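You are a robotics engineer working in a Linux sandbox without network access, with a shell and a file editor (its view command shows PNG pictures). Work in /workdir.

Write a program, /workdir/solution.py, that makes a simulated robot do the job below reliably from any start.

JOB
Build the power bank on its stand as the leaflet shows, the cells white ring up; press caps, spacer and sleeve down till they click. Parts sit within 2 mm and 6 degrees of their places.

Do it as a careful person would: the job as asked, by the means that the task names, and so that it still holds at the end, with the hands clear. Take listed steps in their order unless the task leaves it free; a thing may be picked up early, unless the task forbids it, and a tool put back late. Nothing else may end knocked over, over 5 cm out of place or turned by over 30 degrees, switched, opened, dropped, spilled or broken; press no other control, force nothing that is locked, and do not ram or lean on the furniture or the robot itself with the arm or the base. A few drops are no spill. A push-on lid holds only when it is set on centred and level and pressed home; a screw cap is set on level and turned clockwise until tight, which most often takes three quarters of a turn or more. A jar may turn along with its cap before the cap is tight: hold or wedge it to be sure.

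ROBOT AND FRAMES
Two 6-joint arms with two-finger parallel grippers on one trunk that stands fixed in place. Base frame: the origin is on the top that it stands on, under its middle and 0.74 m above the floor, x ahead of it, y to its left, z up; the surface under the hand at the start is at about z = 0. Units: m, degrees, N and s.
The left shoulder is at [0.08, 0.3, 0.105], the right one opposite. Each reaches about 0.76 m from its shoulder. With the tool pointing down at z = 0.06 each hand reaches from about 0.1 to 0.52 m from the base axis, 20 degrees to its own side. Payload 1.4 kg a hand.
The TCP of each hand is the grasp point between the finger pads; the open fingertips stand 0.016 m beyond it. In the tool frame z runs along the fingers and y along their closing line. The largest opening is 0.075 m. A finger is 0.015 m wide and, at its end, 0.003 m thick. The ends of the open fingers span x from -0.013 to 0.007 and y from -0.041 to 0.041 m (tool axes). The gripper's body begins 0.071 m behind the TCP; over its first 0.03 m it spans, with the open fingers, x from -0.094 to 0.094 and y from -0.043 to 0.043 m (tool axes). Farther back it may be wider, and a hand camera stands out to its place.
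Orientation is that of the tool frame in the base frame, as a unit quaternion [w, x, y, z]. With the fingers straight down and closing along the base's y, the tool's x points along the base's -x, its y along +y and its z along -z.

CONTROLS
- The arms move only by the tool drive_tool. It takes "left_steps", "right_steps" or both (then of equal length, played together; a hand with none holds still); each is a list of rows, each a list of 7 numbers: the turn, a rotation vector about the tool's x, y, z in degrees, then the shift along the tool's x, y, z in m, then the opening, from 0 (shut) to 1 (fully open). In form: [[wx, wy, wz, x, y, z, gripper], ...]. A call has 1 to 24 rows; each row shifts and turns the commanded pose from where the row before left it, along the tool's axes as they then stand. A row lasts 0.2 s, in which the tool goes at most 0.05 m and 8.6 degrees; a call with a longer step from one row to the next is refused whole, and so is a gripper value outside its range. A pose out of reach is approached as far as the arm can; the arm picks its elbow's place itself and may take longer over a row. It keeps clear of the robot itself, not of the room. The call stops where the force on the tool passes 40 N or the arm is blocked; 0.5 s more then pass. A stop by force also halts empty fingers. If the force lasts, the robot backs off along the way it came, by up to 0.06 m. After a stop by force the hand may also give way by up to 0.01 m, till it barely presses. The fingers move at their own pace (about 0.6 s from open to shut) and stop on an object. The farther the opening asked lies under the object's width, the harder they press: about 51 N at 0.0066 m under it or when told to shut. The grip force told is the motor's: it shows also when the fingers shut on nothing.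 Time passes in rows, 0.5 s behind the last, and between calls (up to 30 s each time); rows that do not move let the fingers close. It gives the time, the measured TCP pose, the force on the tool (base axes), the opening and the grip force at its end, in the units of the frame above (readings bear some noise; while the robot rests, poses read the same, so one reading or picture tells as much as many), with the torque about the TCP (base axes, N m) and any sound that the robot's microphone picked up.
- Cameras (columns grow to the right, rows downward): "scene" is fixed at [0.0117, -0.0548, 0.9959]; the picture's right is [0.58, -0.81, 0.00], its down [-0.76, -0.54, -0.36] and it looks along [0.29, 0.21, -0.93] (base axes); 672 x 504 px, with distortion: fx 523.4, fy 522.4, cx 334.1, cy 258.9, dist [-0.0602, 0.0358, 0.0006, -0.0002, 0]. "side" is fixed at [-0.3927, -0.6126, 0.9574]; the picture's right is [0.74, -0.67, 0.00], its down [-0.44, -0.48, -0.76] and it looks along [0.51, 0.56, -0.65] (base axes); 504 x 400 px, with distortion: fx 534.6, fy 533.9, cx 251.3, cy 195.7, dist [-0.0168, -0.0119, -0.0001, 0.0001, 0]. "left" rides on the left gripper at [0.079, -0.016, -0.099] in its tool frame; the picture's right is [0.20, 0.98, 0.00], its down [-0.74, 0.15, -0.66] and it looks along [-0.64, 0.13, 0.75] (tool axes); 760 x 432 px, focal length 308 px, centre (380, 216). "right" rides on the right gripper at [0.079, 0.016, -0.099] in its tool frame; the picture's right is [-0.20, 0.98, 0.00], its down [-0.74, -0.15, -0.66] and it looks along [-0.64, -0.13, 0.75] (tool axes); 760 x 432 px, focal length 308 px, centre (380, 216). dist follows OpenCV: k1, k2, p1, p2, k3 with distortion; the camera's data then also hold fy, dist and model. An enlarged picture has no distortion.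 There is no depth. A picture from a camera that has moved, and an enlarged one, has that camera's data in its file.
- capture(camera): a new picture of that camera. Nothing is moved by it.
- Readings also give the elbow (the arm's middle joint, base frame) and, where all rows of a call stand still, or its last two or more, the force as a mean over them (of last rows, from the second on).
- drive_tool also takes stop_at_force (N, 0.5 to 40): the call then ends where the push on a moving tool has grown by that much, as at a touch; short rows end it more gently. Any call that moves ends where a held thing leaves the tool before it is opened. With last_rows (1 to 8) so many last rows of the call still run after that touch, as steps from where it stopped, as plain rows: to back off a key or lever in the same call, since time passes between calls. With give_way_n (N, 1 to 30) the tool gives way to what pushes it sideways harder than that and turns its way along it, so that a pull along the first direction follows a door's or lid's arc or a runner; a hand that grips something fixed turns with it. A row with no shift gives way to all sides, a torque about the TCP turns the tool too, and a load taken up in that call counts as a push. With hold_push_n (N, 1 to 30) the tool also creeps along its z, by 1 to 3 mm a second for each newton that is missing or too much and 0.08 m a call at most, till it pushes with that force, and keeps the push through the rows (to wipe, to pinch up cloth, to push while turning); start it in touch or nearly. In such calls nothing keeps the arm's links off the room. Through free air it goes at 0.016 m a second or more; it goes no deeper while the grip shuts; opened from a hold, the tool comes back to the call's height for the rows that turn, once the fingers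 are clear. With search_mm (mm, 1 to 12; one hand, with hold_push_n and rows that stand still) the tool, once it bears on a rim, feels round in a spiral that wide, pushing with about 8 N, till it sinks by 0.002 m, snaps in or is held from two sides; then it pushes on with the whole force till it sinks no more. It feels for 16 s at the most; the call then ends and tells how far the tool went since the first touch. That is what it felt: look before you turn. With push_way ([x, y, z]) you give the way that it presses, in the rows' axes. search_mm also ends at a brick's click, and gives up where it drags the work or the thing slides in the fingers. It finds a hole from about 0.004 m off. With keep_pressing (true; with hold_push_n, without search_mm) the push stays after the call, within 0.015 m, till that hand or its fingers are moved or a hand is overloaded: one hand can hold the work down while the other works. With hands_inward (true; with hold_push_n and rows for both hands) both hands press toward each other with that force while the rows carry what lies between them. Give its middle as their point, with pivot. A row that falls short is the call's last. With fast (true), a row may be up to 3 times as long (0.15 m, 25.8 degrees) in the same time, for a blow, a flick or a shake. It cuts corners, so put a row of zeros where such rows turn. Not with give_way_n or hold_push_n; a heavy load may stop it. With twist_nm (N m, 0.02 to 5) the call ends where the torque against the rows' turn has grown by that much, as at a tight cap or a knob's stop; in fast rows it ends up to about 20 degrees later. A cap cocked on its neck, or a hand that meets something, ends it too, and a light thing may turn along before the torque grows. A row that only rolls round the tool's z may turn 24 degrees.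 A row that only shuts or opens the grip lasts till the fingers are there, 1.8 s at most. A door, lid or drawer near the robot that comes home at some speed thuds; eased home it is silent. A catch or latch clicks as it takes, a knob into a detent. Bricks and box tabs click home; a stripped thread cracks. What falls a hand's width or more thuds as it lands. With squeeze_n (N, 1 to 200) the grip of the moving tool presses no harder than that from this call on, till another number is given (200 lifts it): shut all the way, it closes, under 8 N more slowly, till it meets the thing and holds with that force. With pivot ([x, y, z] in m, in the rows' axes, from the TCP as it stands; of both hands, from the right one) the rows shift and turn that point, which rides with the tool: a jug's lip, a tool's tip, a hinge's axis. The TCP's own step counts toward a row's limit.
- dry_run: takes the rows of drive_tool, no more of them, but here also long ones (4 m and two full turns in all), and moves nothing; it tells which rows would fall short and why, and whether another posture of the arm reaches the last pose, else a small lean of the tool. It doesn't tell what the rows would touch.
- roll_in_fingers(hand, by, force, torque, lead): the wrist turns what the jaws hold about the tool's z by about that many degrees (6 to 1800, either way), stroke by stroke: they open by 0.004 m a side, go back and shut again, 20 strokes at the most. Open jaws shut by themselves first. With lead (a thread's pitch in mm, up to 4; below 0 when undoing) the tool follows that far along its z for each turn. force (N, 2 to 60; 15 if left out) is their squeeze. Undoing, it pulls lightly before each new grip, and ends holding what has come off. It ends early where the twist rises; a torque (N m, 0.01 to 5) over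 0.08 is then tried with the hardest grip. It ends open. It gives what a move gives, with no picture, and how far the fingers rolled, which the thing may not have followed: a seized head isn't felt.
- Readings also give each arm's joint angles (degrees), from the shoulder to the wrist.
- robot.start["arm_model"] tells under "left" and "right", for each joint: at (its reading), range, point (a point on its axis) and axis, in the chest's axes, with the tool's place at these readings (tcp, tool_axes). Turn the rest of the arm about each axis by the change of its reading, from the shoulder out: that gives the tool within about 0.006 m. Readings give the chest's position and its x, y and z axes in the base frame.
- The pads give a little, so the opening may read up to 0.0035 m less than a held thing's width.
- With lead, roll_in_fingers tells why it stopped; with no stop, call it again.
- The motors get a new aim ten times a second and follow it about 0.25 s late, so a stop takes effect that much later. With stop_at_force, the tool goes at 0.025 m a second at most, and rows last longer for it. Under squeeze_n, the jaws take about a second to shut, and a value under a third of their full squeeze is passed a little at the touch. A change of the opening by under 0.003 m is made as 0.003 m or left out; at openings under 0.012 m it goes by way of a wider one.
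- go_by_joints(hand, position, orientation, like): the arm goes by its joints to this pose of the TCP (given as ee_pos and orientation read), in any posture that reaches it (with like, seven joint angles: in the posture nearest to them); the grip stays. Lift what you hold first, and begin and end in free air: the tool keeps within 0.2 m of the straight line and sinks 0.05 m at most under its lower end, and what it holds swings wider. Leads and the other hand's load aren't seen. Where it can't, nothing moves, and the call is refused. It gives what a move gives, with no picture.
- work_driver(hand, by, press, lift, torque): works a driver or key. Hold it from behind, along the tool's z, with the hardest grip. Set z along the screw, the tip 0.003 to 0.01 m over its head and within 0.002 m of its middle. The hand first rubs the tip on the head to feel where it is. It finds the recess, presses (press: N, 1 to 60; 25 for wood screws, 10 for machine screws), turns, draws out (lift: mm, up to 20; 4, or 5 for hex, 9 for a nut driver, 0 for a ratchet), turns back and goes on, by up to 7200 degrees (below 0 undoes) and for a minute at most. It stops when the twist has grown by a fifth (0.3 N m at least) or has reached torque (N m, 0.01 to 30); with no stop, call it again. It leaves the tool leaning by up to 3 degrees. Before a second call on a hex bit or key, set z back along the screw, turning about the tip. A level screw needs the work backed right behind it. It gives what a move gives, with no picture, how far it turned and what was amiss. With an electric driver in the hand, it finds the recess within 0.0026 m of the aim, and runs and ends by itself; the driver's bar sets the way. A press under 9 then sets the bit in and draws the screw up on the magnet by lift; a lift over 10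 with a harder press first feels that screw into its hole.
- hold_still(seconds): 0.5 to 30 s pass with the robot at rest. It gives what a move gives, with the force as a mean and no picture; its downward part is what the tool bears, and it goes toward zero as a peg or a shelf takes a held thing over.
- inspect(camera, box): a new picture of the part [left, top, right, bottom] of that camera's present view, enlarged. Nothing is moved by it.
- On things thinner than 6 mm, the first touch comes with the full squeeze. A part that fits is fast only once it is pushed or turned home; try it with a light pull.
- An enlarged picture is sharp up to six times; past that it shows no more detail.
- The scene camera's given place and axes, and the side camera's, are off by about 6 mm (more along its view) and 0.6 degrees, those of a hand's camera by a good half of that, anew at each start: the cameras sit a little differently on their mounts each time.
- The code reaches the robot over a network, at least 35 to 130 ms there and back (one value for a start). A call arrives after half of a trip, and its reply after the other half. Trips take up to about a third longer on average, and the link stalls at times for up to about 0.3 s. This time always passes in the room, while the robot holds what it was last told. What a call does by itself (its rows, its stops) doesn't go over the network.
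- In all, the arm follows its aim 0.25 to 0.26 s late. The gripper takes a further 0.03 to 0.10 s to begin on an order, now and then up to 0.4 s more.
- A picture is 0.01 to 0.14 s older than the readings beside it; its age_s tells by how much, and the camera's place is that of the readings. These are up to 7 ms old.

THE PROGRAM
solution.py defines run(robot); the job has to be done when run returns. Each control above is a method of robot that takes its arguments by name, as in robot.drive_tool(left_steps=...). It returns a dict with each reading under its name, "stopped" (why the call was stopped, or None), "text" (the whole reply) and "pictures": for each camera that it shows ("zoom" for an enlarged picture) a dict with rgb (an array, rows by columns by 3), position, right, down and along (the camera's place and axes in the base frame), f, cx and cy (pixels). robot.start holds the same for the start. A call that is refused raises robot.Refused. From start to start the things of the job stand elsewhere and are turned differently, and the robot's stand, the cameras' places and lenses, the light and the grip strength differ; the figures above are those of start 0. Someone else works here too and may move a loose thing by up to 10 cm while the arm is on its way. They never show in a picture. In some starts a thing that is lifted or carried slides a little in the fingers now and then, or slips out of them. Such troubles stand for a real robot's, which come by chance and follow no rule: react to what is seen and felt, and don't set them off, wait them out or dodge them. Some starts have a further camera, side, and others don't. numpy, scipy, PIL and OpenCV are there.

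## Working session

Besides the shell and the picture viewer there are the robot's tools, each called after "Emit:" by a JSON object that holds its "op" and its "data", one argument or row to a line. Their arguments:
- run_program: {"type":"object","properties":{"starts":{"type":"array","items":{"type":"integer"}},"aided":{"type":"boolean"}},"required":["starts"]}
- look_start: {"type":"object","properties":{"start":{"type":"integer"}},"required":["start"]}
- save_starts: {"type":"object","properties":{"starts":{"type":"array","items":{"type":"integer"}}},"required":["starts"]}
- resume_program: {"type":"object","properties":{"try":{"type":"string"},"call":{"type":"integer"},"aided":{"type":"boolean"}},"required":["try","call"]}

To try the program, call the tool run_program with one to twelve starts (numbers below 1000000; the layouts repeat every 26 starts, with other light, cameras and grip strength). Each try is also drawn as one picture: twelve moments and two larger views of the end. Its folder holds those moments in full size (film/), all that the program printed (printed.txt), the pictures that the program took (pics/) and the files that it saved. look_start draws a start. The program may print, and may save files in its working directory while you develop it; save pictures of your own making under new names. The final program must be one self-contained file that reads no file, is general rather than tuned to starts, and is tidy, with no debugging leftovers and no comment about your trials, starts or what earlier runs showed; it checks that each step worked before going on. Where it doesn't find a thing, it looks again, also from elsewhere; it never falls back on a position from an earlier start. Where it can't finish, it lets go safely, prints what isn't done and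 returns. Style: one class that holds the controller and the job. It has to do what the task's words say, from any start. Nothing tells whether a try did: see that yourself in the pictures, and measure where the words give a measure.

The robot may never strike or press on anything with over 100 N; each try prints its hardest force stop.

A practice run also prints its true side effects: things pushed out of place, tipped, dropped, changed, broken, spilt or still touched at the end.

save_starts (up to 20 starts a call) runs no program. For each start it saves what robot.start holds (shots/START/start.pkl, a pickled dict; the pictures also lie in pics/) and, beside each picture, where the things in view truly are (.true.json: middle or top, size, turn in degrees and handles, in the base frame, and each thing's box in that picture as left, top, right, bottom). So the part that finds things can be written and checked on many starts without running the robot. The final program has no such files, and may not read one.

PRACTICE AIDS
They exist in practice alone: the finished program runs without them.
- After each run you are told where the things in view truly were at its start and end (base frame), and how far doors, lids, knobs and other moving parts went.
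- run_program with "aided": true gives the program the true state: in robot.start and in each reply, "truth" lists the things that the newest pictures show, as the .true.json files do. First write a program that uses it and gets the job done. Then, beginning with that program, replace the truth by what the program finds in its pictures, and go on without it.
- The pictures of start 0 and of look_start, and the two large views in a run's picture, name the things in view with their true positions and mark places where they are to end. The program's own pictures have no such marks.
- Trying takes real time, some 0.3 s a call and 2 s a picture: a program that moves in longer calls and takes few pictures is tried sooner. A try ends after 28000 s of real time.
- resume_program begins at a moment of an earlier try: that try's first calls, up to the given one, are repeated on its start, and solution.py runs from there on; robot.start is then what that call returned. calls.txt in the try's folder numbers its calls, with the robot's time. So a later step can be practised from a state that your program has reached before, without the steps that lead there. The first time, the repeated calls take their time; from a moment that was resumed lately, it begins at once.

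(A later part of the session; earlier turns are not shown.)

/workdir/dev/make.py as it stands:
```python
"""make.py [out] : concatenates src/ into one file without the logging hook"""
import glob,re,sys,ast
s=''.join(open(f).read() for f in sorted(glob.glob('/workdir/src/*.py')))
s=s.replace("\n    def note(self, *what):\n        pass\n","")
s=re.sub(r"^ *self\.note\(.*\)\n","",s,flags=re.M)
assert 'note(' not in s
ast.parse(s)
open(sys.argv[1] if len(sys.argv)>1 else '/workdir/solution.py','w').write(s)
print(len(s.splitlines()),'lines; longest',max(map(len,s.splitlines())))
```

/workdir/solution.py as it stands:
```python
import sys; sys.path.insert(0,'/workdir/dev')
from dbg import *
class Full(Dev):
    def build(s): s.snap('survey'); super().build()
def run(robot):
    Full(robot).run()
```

Emit:
{"op": "run_program", "data": {
  "starts": [157,167,171,197,177,178,161,183,193,182,166,158],
  "aided": true
}}

```text
start 157: the program ran to its end; ended at 827 s after 501 calls; force stops 0; side effects: none; picture: runs/068_start157/film.png
truly, at the start (base frame, m): steel assembly stand middle [0.281, 0.144, 0.009], turned 89.0 degrees; copper contact plate middle [0.244, 0.339, 0.015], turned -101.0 degrees; purple round cell middle [0.206, 0.196, 0.033], turned 35.0 degrees; purple round cell middle [0.276, -0.154, 0.033], turned -83.0 degrees; purple round cell middle [0.242, -0.079, 0.033], turned 174.0 degrees; purple round cell middle [0.368, 0.077, 0.033], turned 75.0 degrees; purple round cell middle [0.297, -0.052, 0.033], turned -24.0 degrees; red cell bridge middle [0.444, 0.143, 0.008], turned 62.0 degrees; green charger board middle [0.354, 0.319, 0.018], turned -101.0 degrees; black foot cap middle [0.189, 0.35, 0.018], turned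 -101.0 degrees; white cell spacer middle [0.441, -0.136, 0.011], turned -135.0 degrees; blue metal sleeve middle [0.17, -0.16, 0.015], turned 4.0 degrees; grey top cap middle [0.189, 0.002, 0.004], turned 163.0 degrees; orange dust cap middle [0.109, 0.181, 0.005], turned 170.0 degrees; orange dust cap middle [0.133, -0.069, 0.005], turned -91.0 degrees; teal phone back middle [0.324, -0.39, 0.031], turned -90.0 degrees
truly, at the end (base frame, m): steel assembly stand middle [0.281, 0.144, 0.009], turned 89.0 degrees; copper contact plate middle [0.281, 0.144, 0.021], turned 88.0 degrees; purple round cell middle [0.28, 0.102, 0.055], turned 89.0 degrees; purple round cell middle [0.282, 0.144, 0.055], turned -100.0 degrees; purple round cell middle [0.281, 0.123, 0.055], turned -40.0 degrees; purple round cell middle [0.282, 0.165, 0.055], turned 56.0 degrees; red cell bridge middle [0.282, 0.144, 0.087], turned 88.0 degrees; green charger board middle [0.281, 0.144, 0.095], turned 88.0 degrees; black foot cap middle [0.281, 0.144, 0.019], turned 88.0 degrees; white cell spacer middle [0.281, 0.144, 0.032], turned -91.0 degrees; blue metal sleeve middle [0.281, 0.144, 0.062], turned -92.0 degrees; grey top cap middle [0.281, 0.144, 0.105], turned 88.0 degrees; orange dust cap middle [0.282, 0.17, 0.108], turned -92.0 degrees; orange dust cap middle [0.281, 0.118, 0.108], turned -92.0 degrees; long parts board middle [0.271, 0.334, 0.007], turned -101.0 degrees; teal phone back middle [0.324, -0.39, 0.031], turned -90.0 degrees
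All parts are fitted.

start 167: the program ran to its end; ended at 1051 s after 640 calls; force stops 0; side effects: none; picture: runs/068_start167/film.png
truly, at the start (base frame, m): steel assembly stand middle [0.307, 0.039, 0.009], turned -77.0 degrees; copper contact plate middle [0.314, 0.237, 0.015], turned -96.0 degrees; purple round cell middle [0.444, 0.08, 0.033], turned -127.0 degrees; purple round cell middle [0.296, -0.225, 0.033], turned 2.0 degrees; purple round cell middle [0.415, 0.005, 0.033], turned 12.0 degrees; purple round cell middle [0.434, -0.038, 0.033], turned -55.0 degrees; purple round cell middle [0.216, 0.029, 0.033], turned -154.0 degrees; red cell bridge middle [0.14, 0.122, 0.008], turned 100.0 degrees; green charger board middle [0.426, 0.226, 0.018], turned -96.0 degrees; black foot cap middle [0.258, 0.242, 0.018], turned -96.0 degrees; white cell spacer middle [0.302, -0.145, 0.011], turned -89.0 degrees; blue metal sleeve middle [0.474, -0.193, 0.015], turned -30.0 degrees; grey top cap middle [0.172, -0.197, 0.004], turned 101.0 degrees; orange dust cap middle [0.228, -0.272, 0.005], turned -16.0 degrees; orange dust cap middle [0.139, 0.038, 0.005], turned 136.0 degrees; long parts board middle [0.342, 0.234, 0.007], turned -96.0 degrees
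truly, at the end (base frame, m): steel assembly stand middle [0.307, 0.039, 0.009], turned -77.0 degrees; copper contact plate middle [0.307, 0.039, 0.021], turned 104.0 degrees; purple round cell middle [0.311, 0.019, 0.055], turned -168.0 degrees; purple round cell middle [0.298, 0.08, 0.055], turned 29.0 degrees; purple round cell middle [0.307, 0.039, 0.055], turned -134.0 degrees; purple round cell middle [0.303, 0.059, 0.055], turned -89.0 degrees; purple round cell middle [0.316, -0.002, 0.055], turned 119.0 degrees; red cell bridge middle [0.307, 0.039, 0.087], turned 102.0 degrees; green charger board middle [0.307, 0.039, 0.095], turned 102.0 degrees; black foot cap middle [0.307, 0.039, 0.019], turned 103.0 degrees; white cell spacer middle [0.307, 0.039, 0.032], turned -77.0 degrees; blue metal sleeve middle [0.307, 0.039, 0.062], turned 102.0 degrees; grey top cap middle [0.307, 0.039, 0.105], turned 103.0 degrees; orange dust cap middle [0.313, 0.014, 0.108], turned 102.0 degrees; orange dust cap middle [0.301, 0.064, 0.108], turned 101.0 degrees; long parts board middle [0.342, 0.234, 0.007], turned -96.0 degrees
dust cap: the dust cap is not home
dust cap: the dust cap does not go in
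All parts are fitted.

start 171: the program ran to its end; ended at 812 s after 544 calls; force stops 0; side effects: none; picture: runs/068_start171/film.png
truly, at the start (base frame, m): steel assembly stand middle [0.336, 0.365, 0.009], turned -88.0 degrees; copper contact plate middle [0.295, 0.535, 0.015], turned -90.0 degrees; purple round cell middle [0.249, 0.339, 0.033], turned -53.0 degrees; purple round cell middle [0.419, 0.155, 0.033], turned 44.0 degrees; purple round cell middle [0.213, 0.297, 0.033], turned -76.0 degrees; purple round cell middle [0.417, 0.345, 0.033], turned 153.0 degrees; purple round cell middle [0.179, 0.137, 0.033], turned -27.0 degrees; red cell bridge middle [0.087, 0.548, 0.008], turned -58.0 degrees; green charger board middle [0.407, 0.535, 0.018], turned -90.0 degrees; black foot cap middle [0.239, 0.535, 0.018], turned -90.0 degrees; white cell spacer middle [0.15, 0.221, 0.011], turned 16.0 degrees; blue metal sleeve middle [0.446, 0.042, 0.015], turned -91.0 degrees; grey top cap middle [0.176, 0.408, 0.004], turned 170.0 degrees; orange dust cap middle [0.448, 0.254, 0.005], turned 22.0 degrees; orange dust cap middle [0.289, 0.142, 0.005], turned 78.0 degrees; teal phone back middle [0.324, -0.19, 0.031], turned -90.0 degrees
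truly, at the end (base frame, m): steel assembly stand middle [0.336, 0.365, 0.009], turned -88.0 degrees; copper contact plate middle [0.336, 0.364, 0.021], turned -89.0 degrees; purple round cell middle [0.336, 0.344, 0.055], turned -118.0 degrees; purple round cell middle [0.334, 0.407, 0.055], turned -110.0 degrees; purple round cell middle [0.336, 0.365, 0.055], turned -175.0 degrees; purple round cell middle [0.335, 0.386, 0.055], turned 23.0 degrees; purple round cell middle [0.337, 0.323, 0.055], turned 57.0 degrees; red cell bridge middle [0.336, 0.365, 0.087], turned -88.0 degrees; green charger board middle [0.336, 0.365, 0.095], turned -88.0 degrees; black foot cap middle [0.336, 0.365, 0.019], turned -88.0 degrees; white cell spacer middle [0.336, 0.365, 0.032], turned 92.0 degrees; blue metal sleeve middle [0.336, 0.365, 0.062], turned 92.0 degrees; grey top cap middle [0.336, 0.365, 0.105], turned 92.0 degrees; orange dust cap middle [0.336, 0.339, 0.108], turned 92.0 degrees; orange dust cap middle [0.335, 0.391, 0.108], turned -89.0 degrees; black cell holder middle [0.354, 0.155, 0.008], turned -90.0 degrees
All parts are fitted.

start 197: the program ran to its end; ended at 734 s after 489 calls; force stops 0; side effects: none; picture: runs/068_start197/film.png
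truly, at the start (base frame, m): steel assembly stand middle [0.336, 0.365, 0.009], turned -88.0 degrees; copper contact plate middle [0.295, 0.535, 0.015], turned -90.0 degrees; purple round cell middle [0.249, 0.339, 0.033], turned -53.0 degrees; purple round cell middle [0.419, 0.155, 0.033], turned 44.0 degrees; purple round cell middle [0.213, 0.297, 0.033], turned -76.0 degrees; purple round cell middle [0.417, 0.345, 0.033], turned 153.0 degrees; purple round cell middle [0.179, 0.137, 0.033], turned -27.0 degrees; red cell bridge middle [0.087, 0.548, 0.008], turned -58.0 degrees; green charger board middle [0.407, 0.535, 0.018], turned -90.0 degrees; black foot cap middle [0.239, 0.535, 0.018], turned -90.0 degrees; white cell spacer middle [0.15, 0.221, 0.011], turned 16.0 degrees; blue metal sleeve middle [0.446, 0.042, 0.015], turned -91.0 degrees; grey top cap middle [0.176, 0.408, 0.004], turned 170.0 degrees; orange dust cap middle [0.448, 0.254, 0.005], turned 22.0 degrees; orange dust cap middle [0.289, 0.142, 0.005], turned 78.0 degrees; teal phone back middle [0.324, -0.19, 0.031], turned -90.0 degrees
truly, at the end (base frame, m): steel assembly stand middle [0.336, 0.365, 0.009], turned -88.0 degrees; purple round cell middle [0.337, 0.323, 0.055], turned -45.0 degrees; purple round cell middle [0.335, 0.407, 0.055], turned -105.0 degrees; purple round cell middle [0.336, 0.365, 0.055], turned -64.0 degrees; purple round cell middle [0.335, 0.386, 0.055], turned 19.0 degrees; purple round cell middle [0.336, 0.344, 0.055], turned -6.0 degrees; red cell bridge middle [0.336, 0.365, 0.087], turned -88.0 degrees; green charger board middle [0.336, 0.365, 0.095], turned -88.0 degrees; black foot cap middle [0.336, 0.365, 0.019], turned -88.0 degrees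; white cell spacer middle [0.336, 0.365, 0.032], turned 92.0 degrees; blue metal sleeve middle [0.336, 0.365, 0.062], turned 92.0 degrees; grey top cap middle [0.336, 0.365, 0.105], turned 92.0 degrees; orange dust cap middle [0.337, 0.339, 0.108], turned 91.0 degrees; orange dust cap middle [0.335, 0.391, 0.108], turned -89.0 degrees; black cell holder middle [0.354, 0.155, 0.008], turned -90.0 degrees; new socket board middle [0.289, -0.055, 0.015], turned -90.0 degrees
All parts are fitted.

start 177: the program ran to its end; ended at 726 s after 497 calls; force stops 0; side effects: none; picture: runs/068_start177/film.png
truly, at the start (base frame, m): steel assembly stand middle [0.232, 0.281, 0.009], turned 172.0 degrees; copper contact plate middle [0.298, 0.466, 0.015], turned -100.0 degrees; purple round cell middle [0.054, 0.069, 0.033], turned 85.0 degrees; purple round cell middle [0.1, -0.079, 0.033], turned 6.0 degrees; purple round cell middle [0.367, 0.304, 0.033], turned 6.0 degrees; purple round cell middle [0.489, 0.0, 0.033], turned -167.0 degrees; purple round cell middle [0.422, 0.188, 0.033], turned -131.0 degrees; red cell bridge middle [0.427, 0.295, 0.008], turned 70.0 degrees; green charger board middle [0.408, 0.448, 0.018], turned -100.0 degrees; black foot cap middle [0.243, 0.476, 0.018], turned -100.0 degrees; white cell spacer middle [0.157, 0.092, 0.011], turned -6.0 degrees; blue metal sleeve middle [0.424, 0.026, 0.043], turned -83.0 degrees; grey top cap middle [0.44, 0.168, 0.004], turned 47.0 degrees; orange dust cap middle [0.18, 0.135, 0.005], turned 46.0 degrees; orange dust cap middle [0.241, -0.032, 0.005], turned -23.0 degrees; teal phone back middle [0.324, -0.29, 0.031], turned -90.0 degrees
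truly, at the end (base frame, m): steel assembly stand middle [0.232, 0.281, 0.009], turned 172.0 degrees; copper contact plate middle [0.232, 0.281, 0.021], turned 172.0 degrees; purple round cell middle [0.211, 0.284, 0.055], turned 78.0 degrees; purple round cell middle [0.253, 0.278, 0.055], turned 4.0 degrees; purple round cell middle [0.273, 0.276, 0.055], turned -30.0 degrees; purple round cell middle [0.19, 0.287, 0.055], turned -64.0 degrees; purple round cell middle [0.232, 0.281, 0.055], turned -101.0 degrees; red cell bridge middle [0.232, 0.281, 0.087], turned -8.0 degrees; green charger board middle [0.232, 0.281, 0.095], turned 172.0 degrees; black foot cap middle [0.232, 0.281, 0.019], turned 172.0 degrees; white cell spacer middle [0.232, 0.281, 0.032], turned -8.0 degrees; blue metal sleeve middle [0.232, 0.281, 0.062], turned -8.0 degrees; grey top cap middle [0.232, 0.281, 0.105], turned 172.0 degrees; orange dust cap middle [0.258, 0.278, 0.108], turned -9.0 degrees; orange dust cap middle [0.206, 0.285, 0.108], turned -8.0 degrees; long parts board middle [0.325, 0.462, 0.007], turned -100.0 degrees
All parts are fitted.

start 178: the program ran to its end; ended at 894 s after 576 calls; force stops 0; side effects: none; picture: runs/068_start178/film.png
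truly, at the start (base frame, m): steel assembly stand middle [0.206, 0.341, 0.009], turned 94.0 degrees; copper contact plate middle [0.3, 0.552, 0.015], turned -76.0 degrees; purple round cell middle [0.312, 0.286, 0.033], turned -157.0 degrees; purple round cell middle [0.484, 0.066, 0.033], turned 85.0 degrees; purple round cell middle [0.26, 0.212, 0.033], turned -64.0 degrees; purple round cell middle [0.418, 0.43, 0.033], turned -82.0 degrees; purple round cell middle [0.431, 0.266, 0.033], turned 24.0 degrees; red cell bridge middle [0.075, 0.55, 0.008], turned 67.0 degrees; green charger board middle [0.408, 0.578, 0.018], turned -76.0 degrees; black foot cap middle [0.245, 0.539, 0.018], turned -76.0 degrees; white cell spacer middle [0.266, 0.096, 0.011], turned -53.0 degrees; blue metal sleeve middle [0.348, 0.381, 0.015], turned -90.0 degrees; grey top cap middle [0.042, 0.145, 0.004], turned -10.0 degrees; orange dust cap middle [0.087, 0.031, 0.005], turned 30.0 degrees; orange dust cap middle [0.204, -0.008, 0.005], turned -148.0 degrees; teal phone back middle [0.324, -0.19, 0.031], turned -90.0 degrees
truly, at the end (base frame, m): steel assembly stand middle [0.206, 0.341, 0.009], turned 94.0 degrees; copper contact plate middle [0.206, 0.341, 0.021], turned -86.0 degrees; purple round cell middle [0.203, 0.383, 0.055], turned -16.0 degrees; purple round cell middle [0.209, 0.299, 0.055], turned -36.0 degrees; purple round cell middle [0.205, 0.362, 0.055], turned 165.0 degrees; purple round cell middle [0.208, 0.32, 0.055], turned 97.0 degrees; purple round cell middle [0.206, 0.341, 0.055], turned 72.0 degrees; red cell bridge middle [0.206, 0.341, 0.087], turned 94.0 degrees; green charger board middle [0.206, 0.341, 0.095], turned 94.0 degrees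; black foot cap middle [0.206, 0.341, 0.019], turned -86.0 degrees; white cell spacer middle [0.206, 0.341, 0.032], turned 94.0 degrees; blue metal sleeve middle [0.206, 0.341, 0.062], turned 94.0 degrees; grey top cap middle [0.206, 0.341, 0.105], turned 94.0 degrees; orange dust cap middle [0.208, 0.315, 0.108], turned -86.0 degrees; orange dust cap middle [0.204, 0.367, 0.108], turned 93.0 degrees; long parts board middle [0.327, 0.559, 0.007], turned -76.0 degrees
All parts are fitted.

start 161: the program ran to its end; ended at 1051 s after 620 calls; force stops 0; side effects: none; picture: runs/068_start161/film.png
truly, at the start (base frame, m): steel assembly stand middle [0.318, 0.335, 0.009], turned -91.0 degrees; copper contact plate middle [0.286, 0.569, 0.015], turned -87.0 degrees; purple round cell middle [0.171, 0.199, 0.033], turned -99.0 degrees; purple round cell middle [0.305, 0.218, 0.033], turned 109.0 degrees; purple round cell middle [0.231, 0.149, 0.033], turned 70.0 degrees; purple round cell middle [0.312, 0.041, 0.033], turned 33.0 degrees; purple round cell middle [0.438, 0.341, 0.033], turned -170.0 degrees; red cell bridge middle [0.097, 0.527, 0.008], turned 76.0 degrees; green charger board middle [0.397, 0.576, 0.018], turned -87.0 degrees; black foot cap middle [0.23, 0.566, 0.018], turned -87.0 degrees; white cell spacer middle [0.158, 0.018, 0.011], turned -1.0 degrees; blue metal sleeve middle [0.474, 0.081, 0.015], turned 163.0 degrees; grey top cap middle [0.167, 0.395, 0.004], turned 63.0 degrees; orange dust cap middle [0.239, 0.377, 0.005], turned -22.0 degrees; orange dust cap middle [0.123, 0.267, 0.005], turned 173.0 degrees; teal phone back middle [0.324, -0.19, 0.031], turned -90.0 degrees
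truly, at the end (base frame, m): steel assembly stand middle [0.318, 0.335, 0.009], turned -91.0 degrees; copper contact plate middle [0.318, 0.335, 0.021], turned -92.0 degrees; purple round cell middle [0.319, 0.378, 0.055], turned -96.0 degrees; purple round cell middle [0.317, 0.294, 0.055], turned 130.0 degrees; purple round cell middle [0.317, 0.314, 0.055], turned 62.0 degrees; purple round cell middle [0.318, 0.335, 0.055], turned 36.0 degrees; purple round cell middle [0.318, 0.357, 0.055], turned 48.0 degrees; red cell bridge middle [0.318, 0.336, 0.087], turned 89.0 degrees; green charger board middle [0.318, 0.335, 0.095], turned -91.0 degrees; black foot cap middle [0.318, 0.335, 0.019], turned -91.0 degrees; white cell spacer middle [0.318, 0.335, 0.032], turned 89.0 degrees; blue metal sleeve middle [0.318, 0.335, 0.062], turned -91.0 degrees; grey top cap middle [0.318, 0.335, 0.105], turned -91.0 degrees; orange dust cap middle [0.319, 0.361, 0.108], turned 88.0 degrees; orange dust cap middle [0.317, 0.309, 0.108], turned 88.0 degrees; long parts board middle [0.314, 0.571, 0.007], turned -87.0 degrees
All parts are fitted.

start 183: the program ran to its end; ended at 866 s after 519 calls; force stops 0; side effects: none; picture: runs/068_start183/film.png
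truly, at the start (base frame, m): steel assembly stand middle [0.281, 0.144, 0.009], turned 89.0 degrees; copper contact plate middle [0.244, 0.339, 0.015], turned -101.0 degrees; purple round cell middle [0.206, 0.196, 0.033], turned 35.0 degrees; purple round cell middle [0.276, -0.154, 0.033], turned -83.0 degrees; purple round cell middle [0.242, -0.079, 0.033], turned 174.0 degrees; purple round cell middle [0.368, 0.077, 0.033], turned 75.0 degrees; purple round cell middle [0.297, -0.052, 0.033], turned -24.0 degrees; red cell bridge middle [0.444, 0.143, 0.008], turned 62.0 degrees; green charger board middle [0.354, 0.319, 0.018], turned -101.0 degrees; black foot cap middle [0.189, 0.35, 0.018], turned -101.0 degrees; white cell spacer middle [0.441, -0.136, 0.011], turned -135.0 degrees; blue metal sleeve middle [0.17, -0.16, 0.015], turned 4.0 degrees; grey top cap middle [0.189, 0.002, 0.004], turned 163.0 degrees; orange dust cap middle [0.109, 0.181, 0.005], turned 170.0 degrees; orange dust cap middle [0.133, -0.069, 0.005], turned -91.0 degrees; teal phone back middle [0.324, -0.39, 0.031], turned -90.0 degrees
truly, at the end (base frame, m): steel assembly stand middle [0.281, 0.144, 0.009], turned 89.0 degrees; copper contact plate middle [0.281, 0.143, 0.021], turned 88.0 degrees; purple round cell middle [0.28, 0.102, 0.055], turned 74.0 degrees; purple round cell middle [0.282, 0.186, 0.055], turned -108.0 degrees; purple round cell middle [0.281, 0.144, 0.055], turned -96.0 degrees; purple round cell middle [0.281, 0.123, 0.055], turned -49.0 degrees; purple round cell middle [0.282, 0.165, 0.055], turned -166.0 degrees; red cell bridge middle [0.281, 0.144, 0.087], turned 89.0 degrees; green charger board middle [0.281, 0.144, 0.095], turned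 -92.0 degrees; black foot cap middle [0.281, 0.144, 0.019], turned 89.0 degrees; white cell spacer middle [0.281, 0.144, 0.032], turned -91.0 degrees; blue metal sleeve middle [0.281, 0.144, 0.062], turned 89.0 degrees; grey top cap middle [0.281, 0.144, 0.105], turned 89.0 degrees; orange dust cap middle [0.282, 0.17, 0.108], turned -91.0 degrees; orange dust cap middle [0.281, 0.118, 0.108], turned -91.0 degrees; long parts board middle [0.271, 0.334, 0.007], turned -101.0 degrees
All parts are fitted.

start 193: the program ran to its end; ended at 776 s after 469 calls; force stops 0; side effects: none; picture: runs/068_start193/film.png
truly, at the start (base frame, m): steel assembly stand middle [0.307, 0.039, 0.009], turned -77.0 degrees; copper contact plate middle [0.314, 0.237, 0.015], turned -96.0 degrees; purple round cell middle [0.444, 0.08, 0.033], turned -127.0 degrees; purple round cell middle [0.296, -0.225, 0.033], turned 2.0 degrees; purple round cell middle [0.415, 0.005, 0.033], turned 12.0 degrees; purple round cell middle [0.434, -0.038, 0.033], turned -55.0 degrees; purple round cell middle [0.216, 0.029, 0.033], turned -154.0 degrees; red cell bridge middle [0.14, 0.122, 0.008], turned 100.0 degrees; green charger board middle [0.426, 0.226, 0.018], turned -96.0 degrees; black foot cap middle [0.258, 0.242, 0.018], turned -96.0 degrees; white cell spacer middle [0.302, -0.145, 0.011], turned -89.0 degrees; blue metal sleeve middle [0.474, -0.193, 0.015], turned -30.0 degrees; grey top cap middle [0.172, -0.197, 0.004], turned 101.0 degrees; orange dust cap middle [0.228, -0.272, 0.005], turned -16.0 degrees; orange dust cap middle [0.139, 0.038, 0.005], turned 136.0 degrees; long parts board middle [0.342, 0.234, 0.007], turned -96.0 degrees
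truly, at the end (base frame, m): steel assembly stand middle [0.307, 0.039, 0.009], turned -77.0 degrees; copper contact plate middle [0.307, 0.039, 0.021], turned 103.0 degrees; purple round cell middle [0.312, 0.019, 0.055], turned -170.0 degrees; purple round cell middle [0.298, 0.08, 0.055], turned -14.0 degrees; purple round cell middle [0.307, 0.039, 0.055], turned 87.0 degrees; purple round cell middle [0.303, 0.06, 0.055], turned -84.0 degrees; purple round cell middle [0.316, -0.002, 0.055], turned 108.0 degrees; red cell bridge middle [0.307, 0.039, 0.087], turned 103.0 degrees; green charger board middle [0.307, 0.039, 0.095], turned 103.0 degrees; black foot cap middle [0.307, 0.039, 0.019], turned 103.0 degrees; white cell spacer middle [0.307, 0.039, 0.032], turned -78.0 degrees; blue metal sleeve middle [0.307, 0.039, 0.062], turned 103.0 degrees; grey top cap middle [0.307, 0.039, 0.105], turned 103.0 degrees; orange dust cap middle [0.313, 0.014, 0.108], turned 103.0 degrees; orange dust cap middle [0.301, 0.064, 0.108], turned 102.0 degrees; long parts board middle [0.342, 0.234, 0.007], turned -96.0 degrees
All parts are fitted.

start 182: the program ran to its end; ended at 737 s after 464 calls; force stops 0; side effects: none; picture: runs/068_start182/film.png
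truly, at the start (base frame, m): steel assembly stand middle [0.276, 0.114, 0.009], turned -171.0 degrees; copper contact plate middle [0.26, 0.334, 0.015], turned -116.0 degrees; purple round cell middle [0.047, 0.105, 0.033], turned 92.0 degrees; purple round cell middle [0.416, -0.122, 0.033], turned -12.0 degrees; purple round cell middle [0.447, 0.064, 0.033], turned 91.0 degrees; purple round cell middle [0.386, 0.137, 0.033], turned 151.0 degrees; purple round cell middle [0.454, 0.113, 0.033], turned 128.0 degrees; red cell bridge middle [0.466, 0.3, 0.008], turned -89.0 degrees; green charger board middle [0.361, 0.285, 0.018], turned -116.0 degrees; black foot cap middle [0.21, 0.358, 0.018], turned -116.0 degrees; white cell spacer middle [0.112, -0.001, 0.011], turned -58.0 degrees; blue metal sleeve middle [0.455, -0.024, 0.043], turned -94.0 degrees; grey top cap middle [0.205, -0.016, 0.004], turned -119.0 degrees; orange dust cap middle [0.258, -0.11, 0.005], turned 24.0 degrees; orange dust cap middle [0.125, 0.169, 0.005], turned -95.0 degrees; teal phone back middle [0.324, -0.39, 0.031], turned -90.0 degrees
truly, at the end (base frame, m): steel assembly stand middle [0.276, 0.114, 0.009], turned -171.0 degrees; copper contact plate middle [0.276, 0.114, 0.021], turned -170.0 degrees; purple round cell middle [0.318, 0.121, 0.055], turned 113.0 degrees; purple round cell middle [0.256, 0.11, 0.055], turned 12.0 degrees; purple round cell middle [0.297, 0.117, 0.055], turned -127.0 degrees; purple round cell middle [0.276, 0.114, 0.055], turned -89.0 degrees; red cell bridge middle [0.276, 0.114, 0.087], turned 9.0 degrees; green charger board middle [0.277, 0.114, 0.095], turned -171.0 degrees; black foot cap middle [0.276, 0.114, 0.019], turned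 -171.0 degrees; white cell spacer middle [0.276, 0.114, 0.032], turned 9.0 degrees; blue metal sleeve middle [0.276, 0.114, 0.062], turned 10.0 degrees; grey top cap middle [0.276, 0.114, 0.105], turned 9.0 degrees; orange dust cap middle [0.25, 0.11, 0.108], turned 8.0 degrees; orange dust cap middle [0.302, 0.118, 0.108], turned 9.0 degrees; long parts board middle [0.285, 0.321, 0.007], turned -116.0 degrees; teal phone back middle [0.324, -0.39, 0.031], turned -90.0 degrees
All parts are fitted.

start 166: the program ran to its end; ended at 896 s after 552 calls; force stops 0; side effects: none; picture: runs/068_start166/film.png
truly, at the start (base frame, m): steel assembly stand middle [0.262, 0.122, 0.009], turned -85.0 degrees; copper contact plate middle [0.302, 0.368, 0.015], turned -53.0 degrees; purple round cell middle [0.118, 0.03, 0.033], turned -153.0 degrees; purple round cell middle [0.18, 0.074, 0.033], turned -110.0 degrees; purple round cell middle [0.182, 0.208, 0.033], turned 80.0 degrees; purple round cell middle [0.174, -0.012, 0.033], turned -126.0 degrees; purple round cell middle [0.453, 0.039, 0.033], turned -120.0 degrees; red cell bridge middle [0.405, 0.158, 0.008], turned 144.0 degrees; green charger board middle [0.392, 0.434, 0.018], turned -53.0 degrees; black foot cap middle [0.257, 0.334, 0.018], turned -53.0 degrees; white cell spacer middle [0.113, -0.132, 0.011], turned 118.0 degrees; blue metal sleeve middle [0.464, -0.068, 0.043], turned -90.0 degrees; grey top cap middle [0.224, -0.12, 0.004], turned 56.0 degrees; orange dust cap middle [0.231, -0.035, 0.005], turned -17.0 degrees; orange dust cap middle [0.411, -0.184, 0.005], turned -3.0 degrees; teal phone back middle [0.324, -0.39, 0.031], turned -90.0 degrees
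truly, at the end (base frame, m): steel assembly stand middle [0.262, 0.122, 0.009], turned -85.0 degrees; copper contact plate middle [0.262, 0.121, 0.021], turned 95.0 degrees; purple round cell middle [0.264, 0.101, 0.055], turned -149.0 degrees; purple round cell middle [0.265, 0.08, 0.055], turned -39.0 degrees; purple round cell middle [0.26, 0.143, 0.055], turned 144.0 degrees; purple round cell middle [0.262, 0.122, 0.055], turned -64.0 degrees; purple round cell middle [0.258, 0.164, 0.055], turned 82.0 degrees; red cell bridge middle [0.262, 0.122, 0.087], turned 95.0 degrees; green charger board middle [0.262, 0.122, 0.095], turned -85.0 degrees; black foot cap middle [0.262, 0.122, 0.019], turned 95.0 degrees; white cell spacer middle [0.262, 0.122, 0.032], turned 95.0 degrees; blue metal sleeve middle [0.262, 0.122, 0.062], turned -86.0 degrees; grey top cap middle [0.262, 0.122, 0.105], turned 94.0 degrees; orange dust cap middle [0.26, 0.148, 0.108], turned -86.0 degrees; orange dust cap middle [0.264, 0.096, 0.108], turned 94.0 degrees; long parts board middle [0.324, 0.385, 0.007], turned -53.0 degrees
spacer: the right arm was stopped: stopped in row 6 (right hand): the held thing left the tool; the commanded pose is now the measured one
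All parts are fitted.

start 158: the program ran to its end; ended at 922 s after 539 calls; force stops 0; side effects: none; picture: runs/068_start158/film.png
truly, at the start (base frame, m): steel assembly stand middle [0.301, 0.261, 0.009], turned -92.0 degrees; copper contact plate middle [0.209, 0.465, 0.015], turned -84.0 degrees; purple round cell middle [0.212, -0.078, 0.033], turned 80.0 degrees; purple round cell middle [0.283, 0.053, 0.033], turned -93.0 degrees; purple round cell middle [0.141, 0.137, 0.033], turned -8.0 degrees; purple round cell middle [0.164, 0.002, 0.033], turned 98.0 degrees; purple round cell middle [0.126, 0.182, 0.033], turned -138.0 degrees; red cell bridge middle [0.193, 0.174, 0.008], turned -97.0 degrees; green charger board middle [0.32, 0.478, 0.018], turned -84.0 degrees; black foot cap middle [0.153, 0.459, 0.018], turned -84.0 degrees; white cell spacer middle [0.412, 0.278, 0.011], turned -64.0 degrees; blue metal sleeve middle [0.438, 0.111, 0.015], turned 113.0 degrees; grey top cap middle [0.141, 0.066, 0.004], turned 12.0 degrees; orange dust cap middle [0.531, -0.021, 0.005], turned 69.0 degrees; orange dust cap middle [0.18, 0.275, 0.005], turned 147.0 degrees; teal phone back middle [0.324, -0.29, 0.031], turned -90.0 degrees
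truly, at the end (base frame, m): steel assembly stand middle [0.301, 0.261, 0.009], turned -92.0 degrees; copper contact plate middle [0.301, 0.26, 0.021], turned -93.0 degrees; purple round cell middle [0.3, 0.218, 0.055], turned 127.0 degrees; purple round cell middle [0.302, 0.261, 0.055], turned 100.0 degrees; purple round cell middle [0.303, 0.302, 0.055], turned 148.0 degrees; purple round cell middle [0.302, 0.281, 0.055], turned -117.0 degrees; purple round cell middle [0.301, 0.24, 0.055], turned -27.0 degrees; red cell bridge middle [0.301, 0.26, 0.087], turned -93.0 degrees; green charger board middle [0.302, 0.261, 0.095], turned 87.0 degrees; white cell spacer middle [0.301, 0.261, 0.032], turned 87.0 degrees; blue metal sleeve middle [0.301, 0.261, 0.062], turned 87.0 degrees; grey top cap middle [0.301, 0.261, 0.105], turned -93.0 degrees; orange dust cap middle [0.303, 0.287, 0.108], turned 87.0 degrees; orange dust cap middle [0.3, 0.235, 0.108], turned -93.0 degrees; long parts board middle [0.237, 0.468, 0.007], turned -84.0 degrees; teal phone back middle [0.324, -0.29, 0.031], turned -90.0 degrees
bridge: the bridge is not where it was
All parts are fitted.
```

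```bash
cd /workdir; python3 dev/make.py >/dev/null; cp solution.py dev/cand_068.py; awk '/fitted top cap/{f=1} f' runs/068_start167/log.txt | grep -av "   mv\|TEXT\|route\|scene\|observe sleeve\|SNAP\|lowered" | cut -c1-120 | head -150
```

```text
414 fitted top cap True True
   TRUE top cap [-0.0 0.0 105.0] [0.101, 0.109] yaw 0.0 tilt 0
414 PLAN dust cap [135 41 1] tilt 0 left w12 skew [0 0] tip [0 0 6] lean 10 roll 0 cost 0.4 seat 26/-1
418 observe dust cap left f307 OK m1.00 s1.00 [-2.9 -1.3 0.2 -0.0 0.1 -0.2]
420 observe dust cap left f1230 OK m0.99 s1.00 [-1.2 -1.3 1.8 -0.3 -0.1 -0.1]
422 width dust cap 10.80
423 regard 0.00 0.00 27.84
425 observe dust cap left f1230 OK m0.97 s0.49 [1.3 0.2 -0.5 1.2 -0.5 -0.1]
426 observe top cap left f307 OK m0.99 s0.96 [-0.2 -0.3 -0.3 0.1 0.1 0.0]
428 observe dust cap left f703 OK m0.97 s0.54 [-0.3 -0.1 0.3 -0.2 0.1 -0.2]
428 observe top cap left f703 OK m0.95 s0.51 [1.0 -0.5 0.5 0.1 -0.4 -0.1]
428 align dust cap [-1.70 -1.06 0.00 -0.27 0.12 -0.65] 2.05
430 observe dust cap left f702 OK m0.95 s0.54 [-0.2 -0.0 0.2 -0.1 0.2 -0.2]
430 observe top cap left f702 OK m0.94 s0.51 [0.7 1.3 -0.9 0.2 -0.3 -0.1]
430 align dust cap [-0.88 -0.48 0.00 -0.25 -0.09 -0.69] 1.05
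432 observe dust cap left f692 OK m0.97 s0.53 [-0.2 -0.0 0.1 0.1 0.2 -0.1]
432 observe top cap left f692 OK m0.90 s0.53 [-0.0 -0.4 0.3 -0.0 -0.1 -0.1]
432 align dust cap [0.58 -0.97 0.00 -0.46 -0.43 -2.87] 1.45
434 observe dust cap left f696 OK m0.97 s0.53 [-0.1 -0.0 0.1 0.0 0.1 -0.1]
434 observe top cap left f696 OK m0.81 s0.51 [0.2 -0.1 -0.1 -0.0 -0.1 -0.1]
434 align dust cap [-0.44 0.39 -0.00 -0.01 -0.10 -2.53] 0.83
435 misfit dust cap [-0.7 -0.2 1.9 -0.4 0.3 -2.5] F [-0.2]
436 misfit dust cap [-0.2 -0.3 2.2 -0.5 0.3 -2.5] F [2.7]
437 misfit dust cap [-0.7 -0.6 1.5 -0.7 0.5 -2.5] F [3.5]
438 misfit dust cap [-0.2 -0.6 1.3 -0.8 0.6 -2.5] F [5.7]
439 observe dust cap left f681 OK m1.00 s0.38 [-0.1 -0.0 0.1 0.1 0.1 -0.0]
439 observe top cap left f681 OK m0.90 s0.42 [0.6 0.7 -1.2 0.2 -0.1 -0.1]
439 misfit dust cap [0.3 0.0 2.5 -0.6 0.4 -2.5] F [5.7]
443 observe top cap left f506 OK m1.00 s0.83 [-0.4 -0.6 -0.2 -0.0 0.2 -0.0]
443 observe dust cap left f506 OK m1.00 s0.89 [0.6 0.1 -0.7 0.0 0.6 -1.6]
443 misfit dust cap [0.5 0.1 0.4 0.1 0.6 -1.4] F []
446 observe top cap left f651 OK m1.00 s0.50 [-0.1 2.1 1.2 0.0 -0.1 -0.3]
446 observe dust cap left f651 OK m1.00 s0.79 [-0.3 -0.1 0.6 -0.1 -0.1 -0.3]
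449 press 6.82 6.00 130.07
450 press 13.65 9.20 129.59
451 press 20.47 11.80 129.21
452 press 27.29 14.40 128.38
453 press 34.12 17.40 127.24
456 fitted dust cap True True
   TRUE dust cap [-25.7 -0.2 108.0] [0.104, 0.113] yaw -2.0 tilt 0
456 PLAN dust cap [232 -268 0] tilt 0 right w12 skew [0 0] tip [0 0 6] lean 20 roll -0 cost 2.0 seat -26/1
459 observe dust cap right f307 OK m1.00 s1.00 [2.4 -0.4 -0.5 -0.0 0.1 0.3]
461 observe dust cap right f1230 OK m0.95 s1.00 [0.7 -0.4 1.8 0.3 0.1 -0.7]
465 width dust cap 10.80
466 regard 0.00 0.00 27.80
469 observe dust cap right f1230 OK m0.92 s0.53 [2.6 0.1 -1.3 3.3 -1.3 -0.0]
470 observe top cap right f307 OK m0.98 s0.91 [0.1 -0.1 -0.1 0.0 -0.1 -0.1]
472 observe dust cap right f773 OK m0.95 s0.55 [-0.0 -0.1 -0.0 0.4 0.2 -0.1]
472 observe top cap right f773 OK m0.88 s0.57 [0.7 1.6 -0.0 0.1 0.2 0.2]
472 align dust cap [-2.27 -0.67 0.00 0.17 -0.16 -0.28] 2.38
474 observe dust cap right f775 OK m0.80 s0.55 [0.1 -0.1 -0.1 0.3 0.3 -0.1]
474 observe dust cap right f775 OK m0.85 s0.55 [0.3 -0.1 -0.3 0.4 0.3 0.0]
474 observe top cap right f775 OK m0.91 s0.58 [-1.4 -1.9 0.4 -0.2 0.2 -0.2]
474 align dust cap [-0.28 -0.19 -0.00 0.38 -0.50 1.12] 0.44
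475 misfit dust cap [-0.9 -0.7 2.9 0.6 -0.3 1.0] F [0.0]
476 misfit dust cap [-1.2 -0.9 2.2 0.7 -0.2 1.0] F [1.2]
477 misfit dust cap [-1.0 -0.7 2.2 0.9 -0.1 1.0] F [2.6]
478 misfit dust cap [-1.3 -0.9 1.5 0.9 0.0 1.0] F [3.5]
479 misfit dust cap [-0.9 -1.0 1.2 1.0 0.0 1.0] F [4.7]
480 observe dust cap right f784 OK m1.00 s0.37 [-0.2 0.0 0.2 0.2 1.1 -0.0]
480 observe top cap right f784 OK m0.85 s0.46 [-1.0 -0.2 -1.5 0.1 0.1 0.1]
480 misfit dust cap [-0.4 -0.8 2.9 1.0 0.8 1.0] F [4.7]
484 observe top cap right f519 OK m0.82 s0.69 [1.0 1.0 0.9 -0.0 0.1 0.2]
484 observe dust cap right f519 NO m0.59 s1.00 [0.5 0.6 4.1 0.6 -2.1 -6.0]
484 observe dust cap right f519 OK m0.88 s0.89 [4.8 -0.8 1.6 -6.6 -8.1 -9.5]
484 misfit dust cap [4.4 -0.8 2.9 -6.0 -7.6 -9.3] F []
484 fitted dust cap False False
484 TROUBLE the dust cap is not home
498 PLAN dust cap [309 25 106] tilt 10 left w12 skew [0 0] tip [0 0 6] lean 12 roll 5 cost 1.4 seat -26/-1
500 observe dust cap left f307 OK m0.82 s0.88 [3.6 -1.2 0.3 0.9 -0.3 -2.0]
500 observe dust cap left f307 NO None
502 observe dust cap left f1230 NO m0.60 s0.86 [0.3 1.3 -0.3 -0.3 1.3 -0.6]
508 width dust cap 11.40
509 regard 0.00 0.00 27.96
511 observe dust cap left f1230 OK m0.85 s0.65 [-2.0 0.3 1.0 2.7 8.4 0.3]
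511 observe dust cap left f1230 OK m0.85 s0.65 [-2.3 0.3 1.2 3.1 8.6 0.2]
512 observe top cap left f307 OK m1.00 s0.42 [-0.0 0.0 -0.0 0.0 0.0 0.0]
514 observe dust cap left f545 OK m0.88 s0.65 [-0.1 0.0 -0.0 0.4 0.0 -0.1]
514 observe dust cap left f545 OK m0.82 s0.65 [-0.6 -0.0 0.2 0.6 0.6 -0.0]
514 observe top cap left f545 OK m0.99 s0.54 [0.7 0.3 -0.6 0.2 0.3 0.2]
514 align dust cap [1.38 1.09 0.00 0.52 0.26 -0.28] 1.78
516 observe dust cap left f545 OK m0.88 s0.65 [-0.1 -0.0 -0.0 0.3 0.1 -0.1]
516 observe dust cap left f545 OK m0.88 s0.67 [-0.6 -0.1 0.2 0.5 0.6 -0.1]
516 observe top cap left f545 OK m0.92 s0.54 [-0.7 0.8 0.6 0.0 0.2 -0.1]
516 align dust cap [1.53 0.69 0.00 0.40 0.34 0.13] 1.69
518 observe dust cap left f545 OK m0.91 s0.65 [-0.1 -0.0 0.1 0.2 0.1 -0.1]
518 observe top cap left f545 OK m0.89 s0.55 [0.1 0.1 0.0 -0.0 0.0 -0.0]
518 align dust cap [0.05 -0.03 0.00 0.40 0.71 -0.07] 0.06
519 misfit dust cap [0.4 -0.6 3.9 0.3 0.8 -0.2] F [-0.1]
520 misfit dust cap [1.1 -1.0 3.3 0.3 0.8 -0.3] F [2.5]
521 misfit dust cap [0.3 -0.5 2.5 0.1 1.0 -0.1] F [4.3]
522 misfit dust cap [0.9 -0.6 2.4 0.2 1.0 -0.2] F [4.7]
523 misfit dust cap [1.1 -0.8 2.7 0.0 1.1 -0.3] F [6.0]
524 misfit dust cap [0.6 -0.8 2.1 -0.1 1.5 -0.2] F [7.7]
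525 misfit dust cap [0.8 -1.1 1.9 -0.4 1.7 -0.3] F [9.5]
526 observe dust cap left f530 OK m0.91 s0.44 [-0.2 -0.0 -0.0 0.1 -0.0 -0.0]
526 observe top cap left f530 OK m1.00 s0.54 [-0.6 0.9 -1.5 0.1 -0.2 -0.2]
526 misfit dust cap [0.1 -0.1 3.4 -0.2 1.5 -0.1] F [9.5]
527 regard 0.00 0.00 27.95
529 observe dust cap left f1230 OK m0.87 s0.66 [-0.0 -0.0 0.1 0.0 -0.1 -0.2]
529 observe dust cap left f1230 OK m0.90 s0.66 [0.0 -0.0 0.1 0.2 -0.1 -0.3]
530 observe top cap left f307 OK m0.99 s0.65 [0.1 0.1 0.1 0.0 0.1 -0.1]
532 observe dust cap left f545 OK m0.88 s0.67 [0.1 -0.0 -0.0 0.1 0.3 -0.1]
532 observe dust cap left f545 OK m0.85 s0.67 [-0.1 -0.0 0.1 0.2 0.8 -0.2]
532 observe top cap left f545 OK m0.91 s0.56 [1.4 -1.9 -1.5 0.0 -0.2 0.5]
532 align dust cap [0.85 -2.22 -0.00 0.14 0.28 -0.70] 2.46
534 observe dust cap left f545 OK m0.85 s0.67 [0.1 -0.0 -0.0 0.1 0.3 -0.1]
534 observe dust cap left f545 OK m0.85 s0.67 [0.1 0.0 -0.0 0.2 0.6 -0.1]
534 observe top cap left f545 OK m1.00 s0.56 [0.4 -0.6 0.4 -0.0 0.0 0.2]
534 align dust cap [0.55 -1.21 -0.00 -0.06 0.28 -0.96] 1.44
536 observe dust cap left f545 OK m0.85 s0.67 [0.1 -0.0 -0.0 0.1 0.1 -0.1]
536 observe dust cap left f545 OK m0.85 s0.67 [0.2 0.0 -0.1 0.1 0.2 -0.1]
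536 observe top cap left f545 OK m1.00 s0.56 [-0.4 0.2 0.4 -0.0 0.1 -0.1]
536 align dust cap [0.52 -0.63 -0.00 0.17 0.47 -0.96] 0.91
538 observe dust cap left f545 OK m0.85 s0.67 [0.1 0.0 -0.0 0.1 0.1 -0.1]
538 observe dust cap left f545 OK m0.85 s0.67 [0.2 0.0 -0.1 0.1 0.1 -0.1]
538 observe top cap left f545 OK m1.00 s0.56 [-0.1 0.6 -0.1 0.0 -0.0 -0.1]
538 align dust cap [0.15 -0.03 0.00 0.35 0.71 -0.66] 0.19
539 misfit dust cap [0.3 -0.4 2.8 0.1 0.9 -0.6] F [1.6]
540 misfit dust cap [0.6 -1.0 2.2 0.0 0.9 -0.7] F [2.4]
541 misfit dust cap [0.4 0.6 2.2 -0.0 1.1 -0.6] F [3.6]
542 misfit dust cap [0.4 -0.3 2.1 -0.1 1.2 -0.6] F [4.3]
543 misfit dust cap [0.7 -0.9 1.8 -0.2 1.4 -0.7] F [5.4]
544 misfit dust cap [0.7 -0.8 1.8 -0.5 1.8 -0.7] F [7.2]
545 misfit dust cap [0.6 -0.5 1.6 -0.6 1.8 -0.6] F [8.4]
546 observe dust cap left f530 OK m0.95 s0.42 [-0.2 -0.1 -0.1 0.1 -0.2 -0.0]
546 observe top cap left f530 OK m0.99 s0.54 [-0.3 0.6 -1.8 0.1 -0.3 0.0]
546 misfit dust cap [0.3 0.1 3.4 -0.4 1.4 -0.6] F [8.4]
547 regard 0.00 0.00 27.99
549 observe dust cap left f1230 OK m0.89 s0.66 [-0.0 -0.0 0.1 -0.1 -0.4 -0.1]
549 observe dust cap left f1230 OK m0.91 s0.66 [-0.0 -0.0 0.1 -0.0 -0.4 -0.2]
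550 observe top cap left f307 OK m0.99 s0.65 [0.1 0.0 0.1 0.0 0.1 -0.0]
552 observe dust cap left f545 OK m0.91 s0.67 [0.0 -0.0 -0.0 0.1 0.2 -0.1]
552 observe top cap left f545 OK m0.92 s0.59 [1.8 -1.9 -1.1 -0.0 -0.2 0.5]
552 align dust cap [0.61 -2.95 0.00 0.06 0.22 -0.64] 3.09
554 observe dust cap left f545 OK m0.91 s0.63 [-0.1 -0.0 0.0 0.1 0.2 -0.1]
554 observe top cap left f545 OK m0.98 s0.55 [0.1 -0.7 0.3 -0.1 0.1 0.1]
554 align dust cap [-0.42 -0.20 -0.00 -0.11 -0.13 -1.57] 0.58
555 misfit dust cap [-0.0 -1.1 3.0 -0.3 -0.0 -1.6] F [-0.2]
556 misfit dust cap [-0.3 -0.4 2.8 -0.4 0.1 -1.5] F [1.6]
557 misfit dust cap [0.2 -0.4 3.1 -0.3 0.1 -1.6] F [3.1]
558 misfit dust cap [-0.0 -0.9 2.3 -0.6 0.3 -1.6] F [4.3]
559 misfit dust cap [0.3 -1.4 1.9 -0.8 0.7 -1.7] F [5.5]
560 misfit dust cap [0.3 -1.4 2.3 -0.8 0.7 -1.7] F [7.7]
561 misfit dust cap [-0.4 -1.0 1.1 -0.9 0.9 -1.6] F [7.9]
562 observe dust cap left f527 OK m1.00 s0.42 [-0.2 -0.0 -0.1 0.1 -0.1 -0.0]
562 observe top cap left f527 OK m0.99 s0.54 [0.2 0.9 -2.3 0.2 -0.4 0.0]
562 misfit dust cap [-0.3 -0.1 3.5 -0.7 0.5 -1.5] F [7.9]
563 TROUBLE the dust cap does not go in
566 observe dust cap left f1230 OK m0.89 s0.65 [0.5 0.0 -0.2 -0.1 -0.1 -0.1]
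```

```bash
cd /workdir; ls dev/ | head -80; wc -l src/*.py; cmp solution.py dev/cand_068.py && echo same
```

```text
__pycache__
ana.py
brk.py
cam.py
cand_068.py
cv.py
dbg.py
drops.py
ed.py
edges.py
ex5.py
exp_foot.py
ext.py
fallback_041.py
fallback_050.py
fallback_059.py
fallback_062.py
fallback_065.py
fallback_066.py
ff.py
ff2.py
final_v0.py
fit0.py
fitdry.py
fitdry2.py
fitdry3.py
fitdry4.py
fitdry5.py
fitdry6.py
fitdry7.py
fitdry8.py
idt.py
kin.py
lg.sh
lib.py
make.py
mall.py
mflip.py
mk.py
mock.py
mont.py
mstray.py
mv.py
pics.py
plot.py
ref2.py
refine.py
resurvey.py
rig.py
rig2.py
shapes0.py
show.py
slides.py
sol_camp.py
sol_caps.py
sol_drop.py
sol_dry.py
sol_find.py
sol_full.py
sol_ledge.py
sol_part.py
sol_plate.py
steps.py
survey.py
sv.py
tr.py
why.py
wt.py
   129 src/a_geom.py
    82 src/b_arm.py
    64 src/c_shapes.py
   408 src/d_vision.py
   120 src/e_room.py
   212 src/f_job.py
   813 src/g_class.py
   274 src/h_plan.py
   660 src/i_handle.py
  2762 total
same
```

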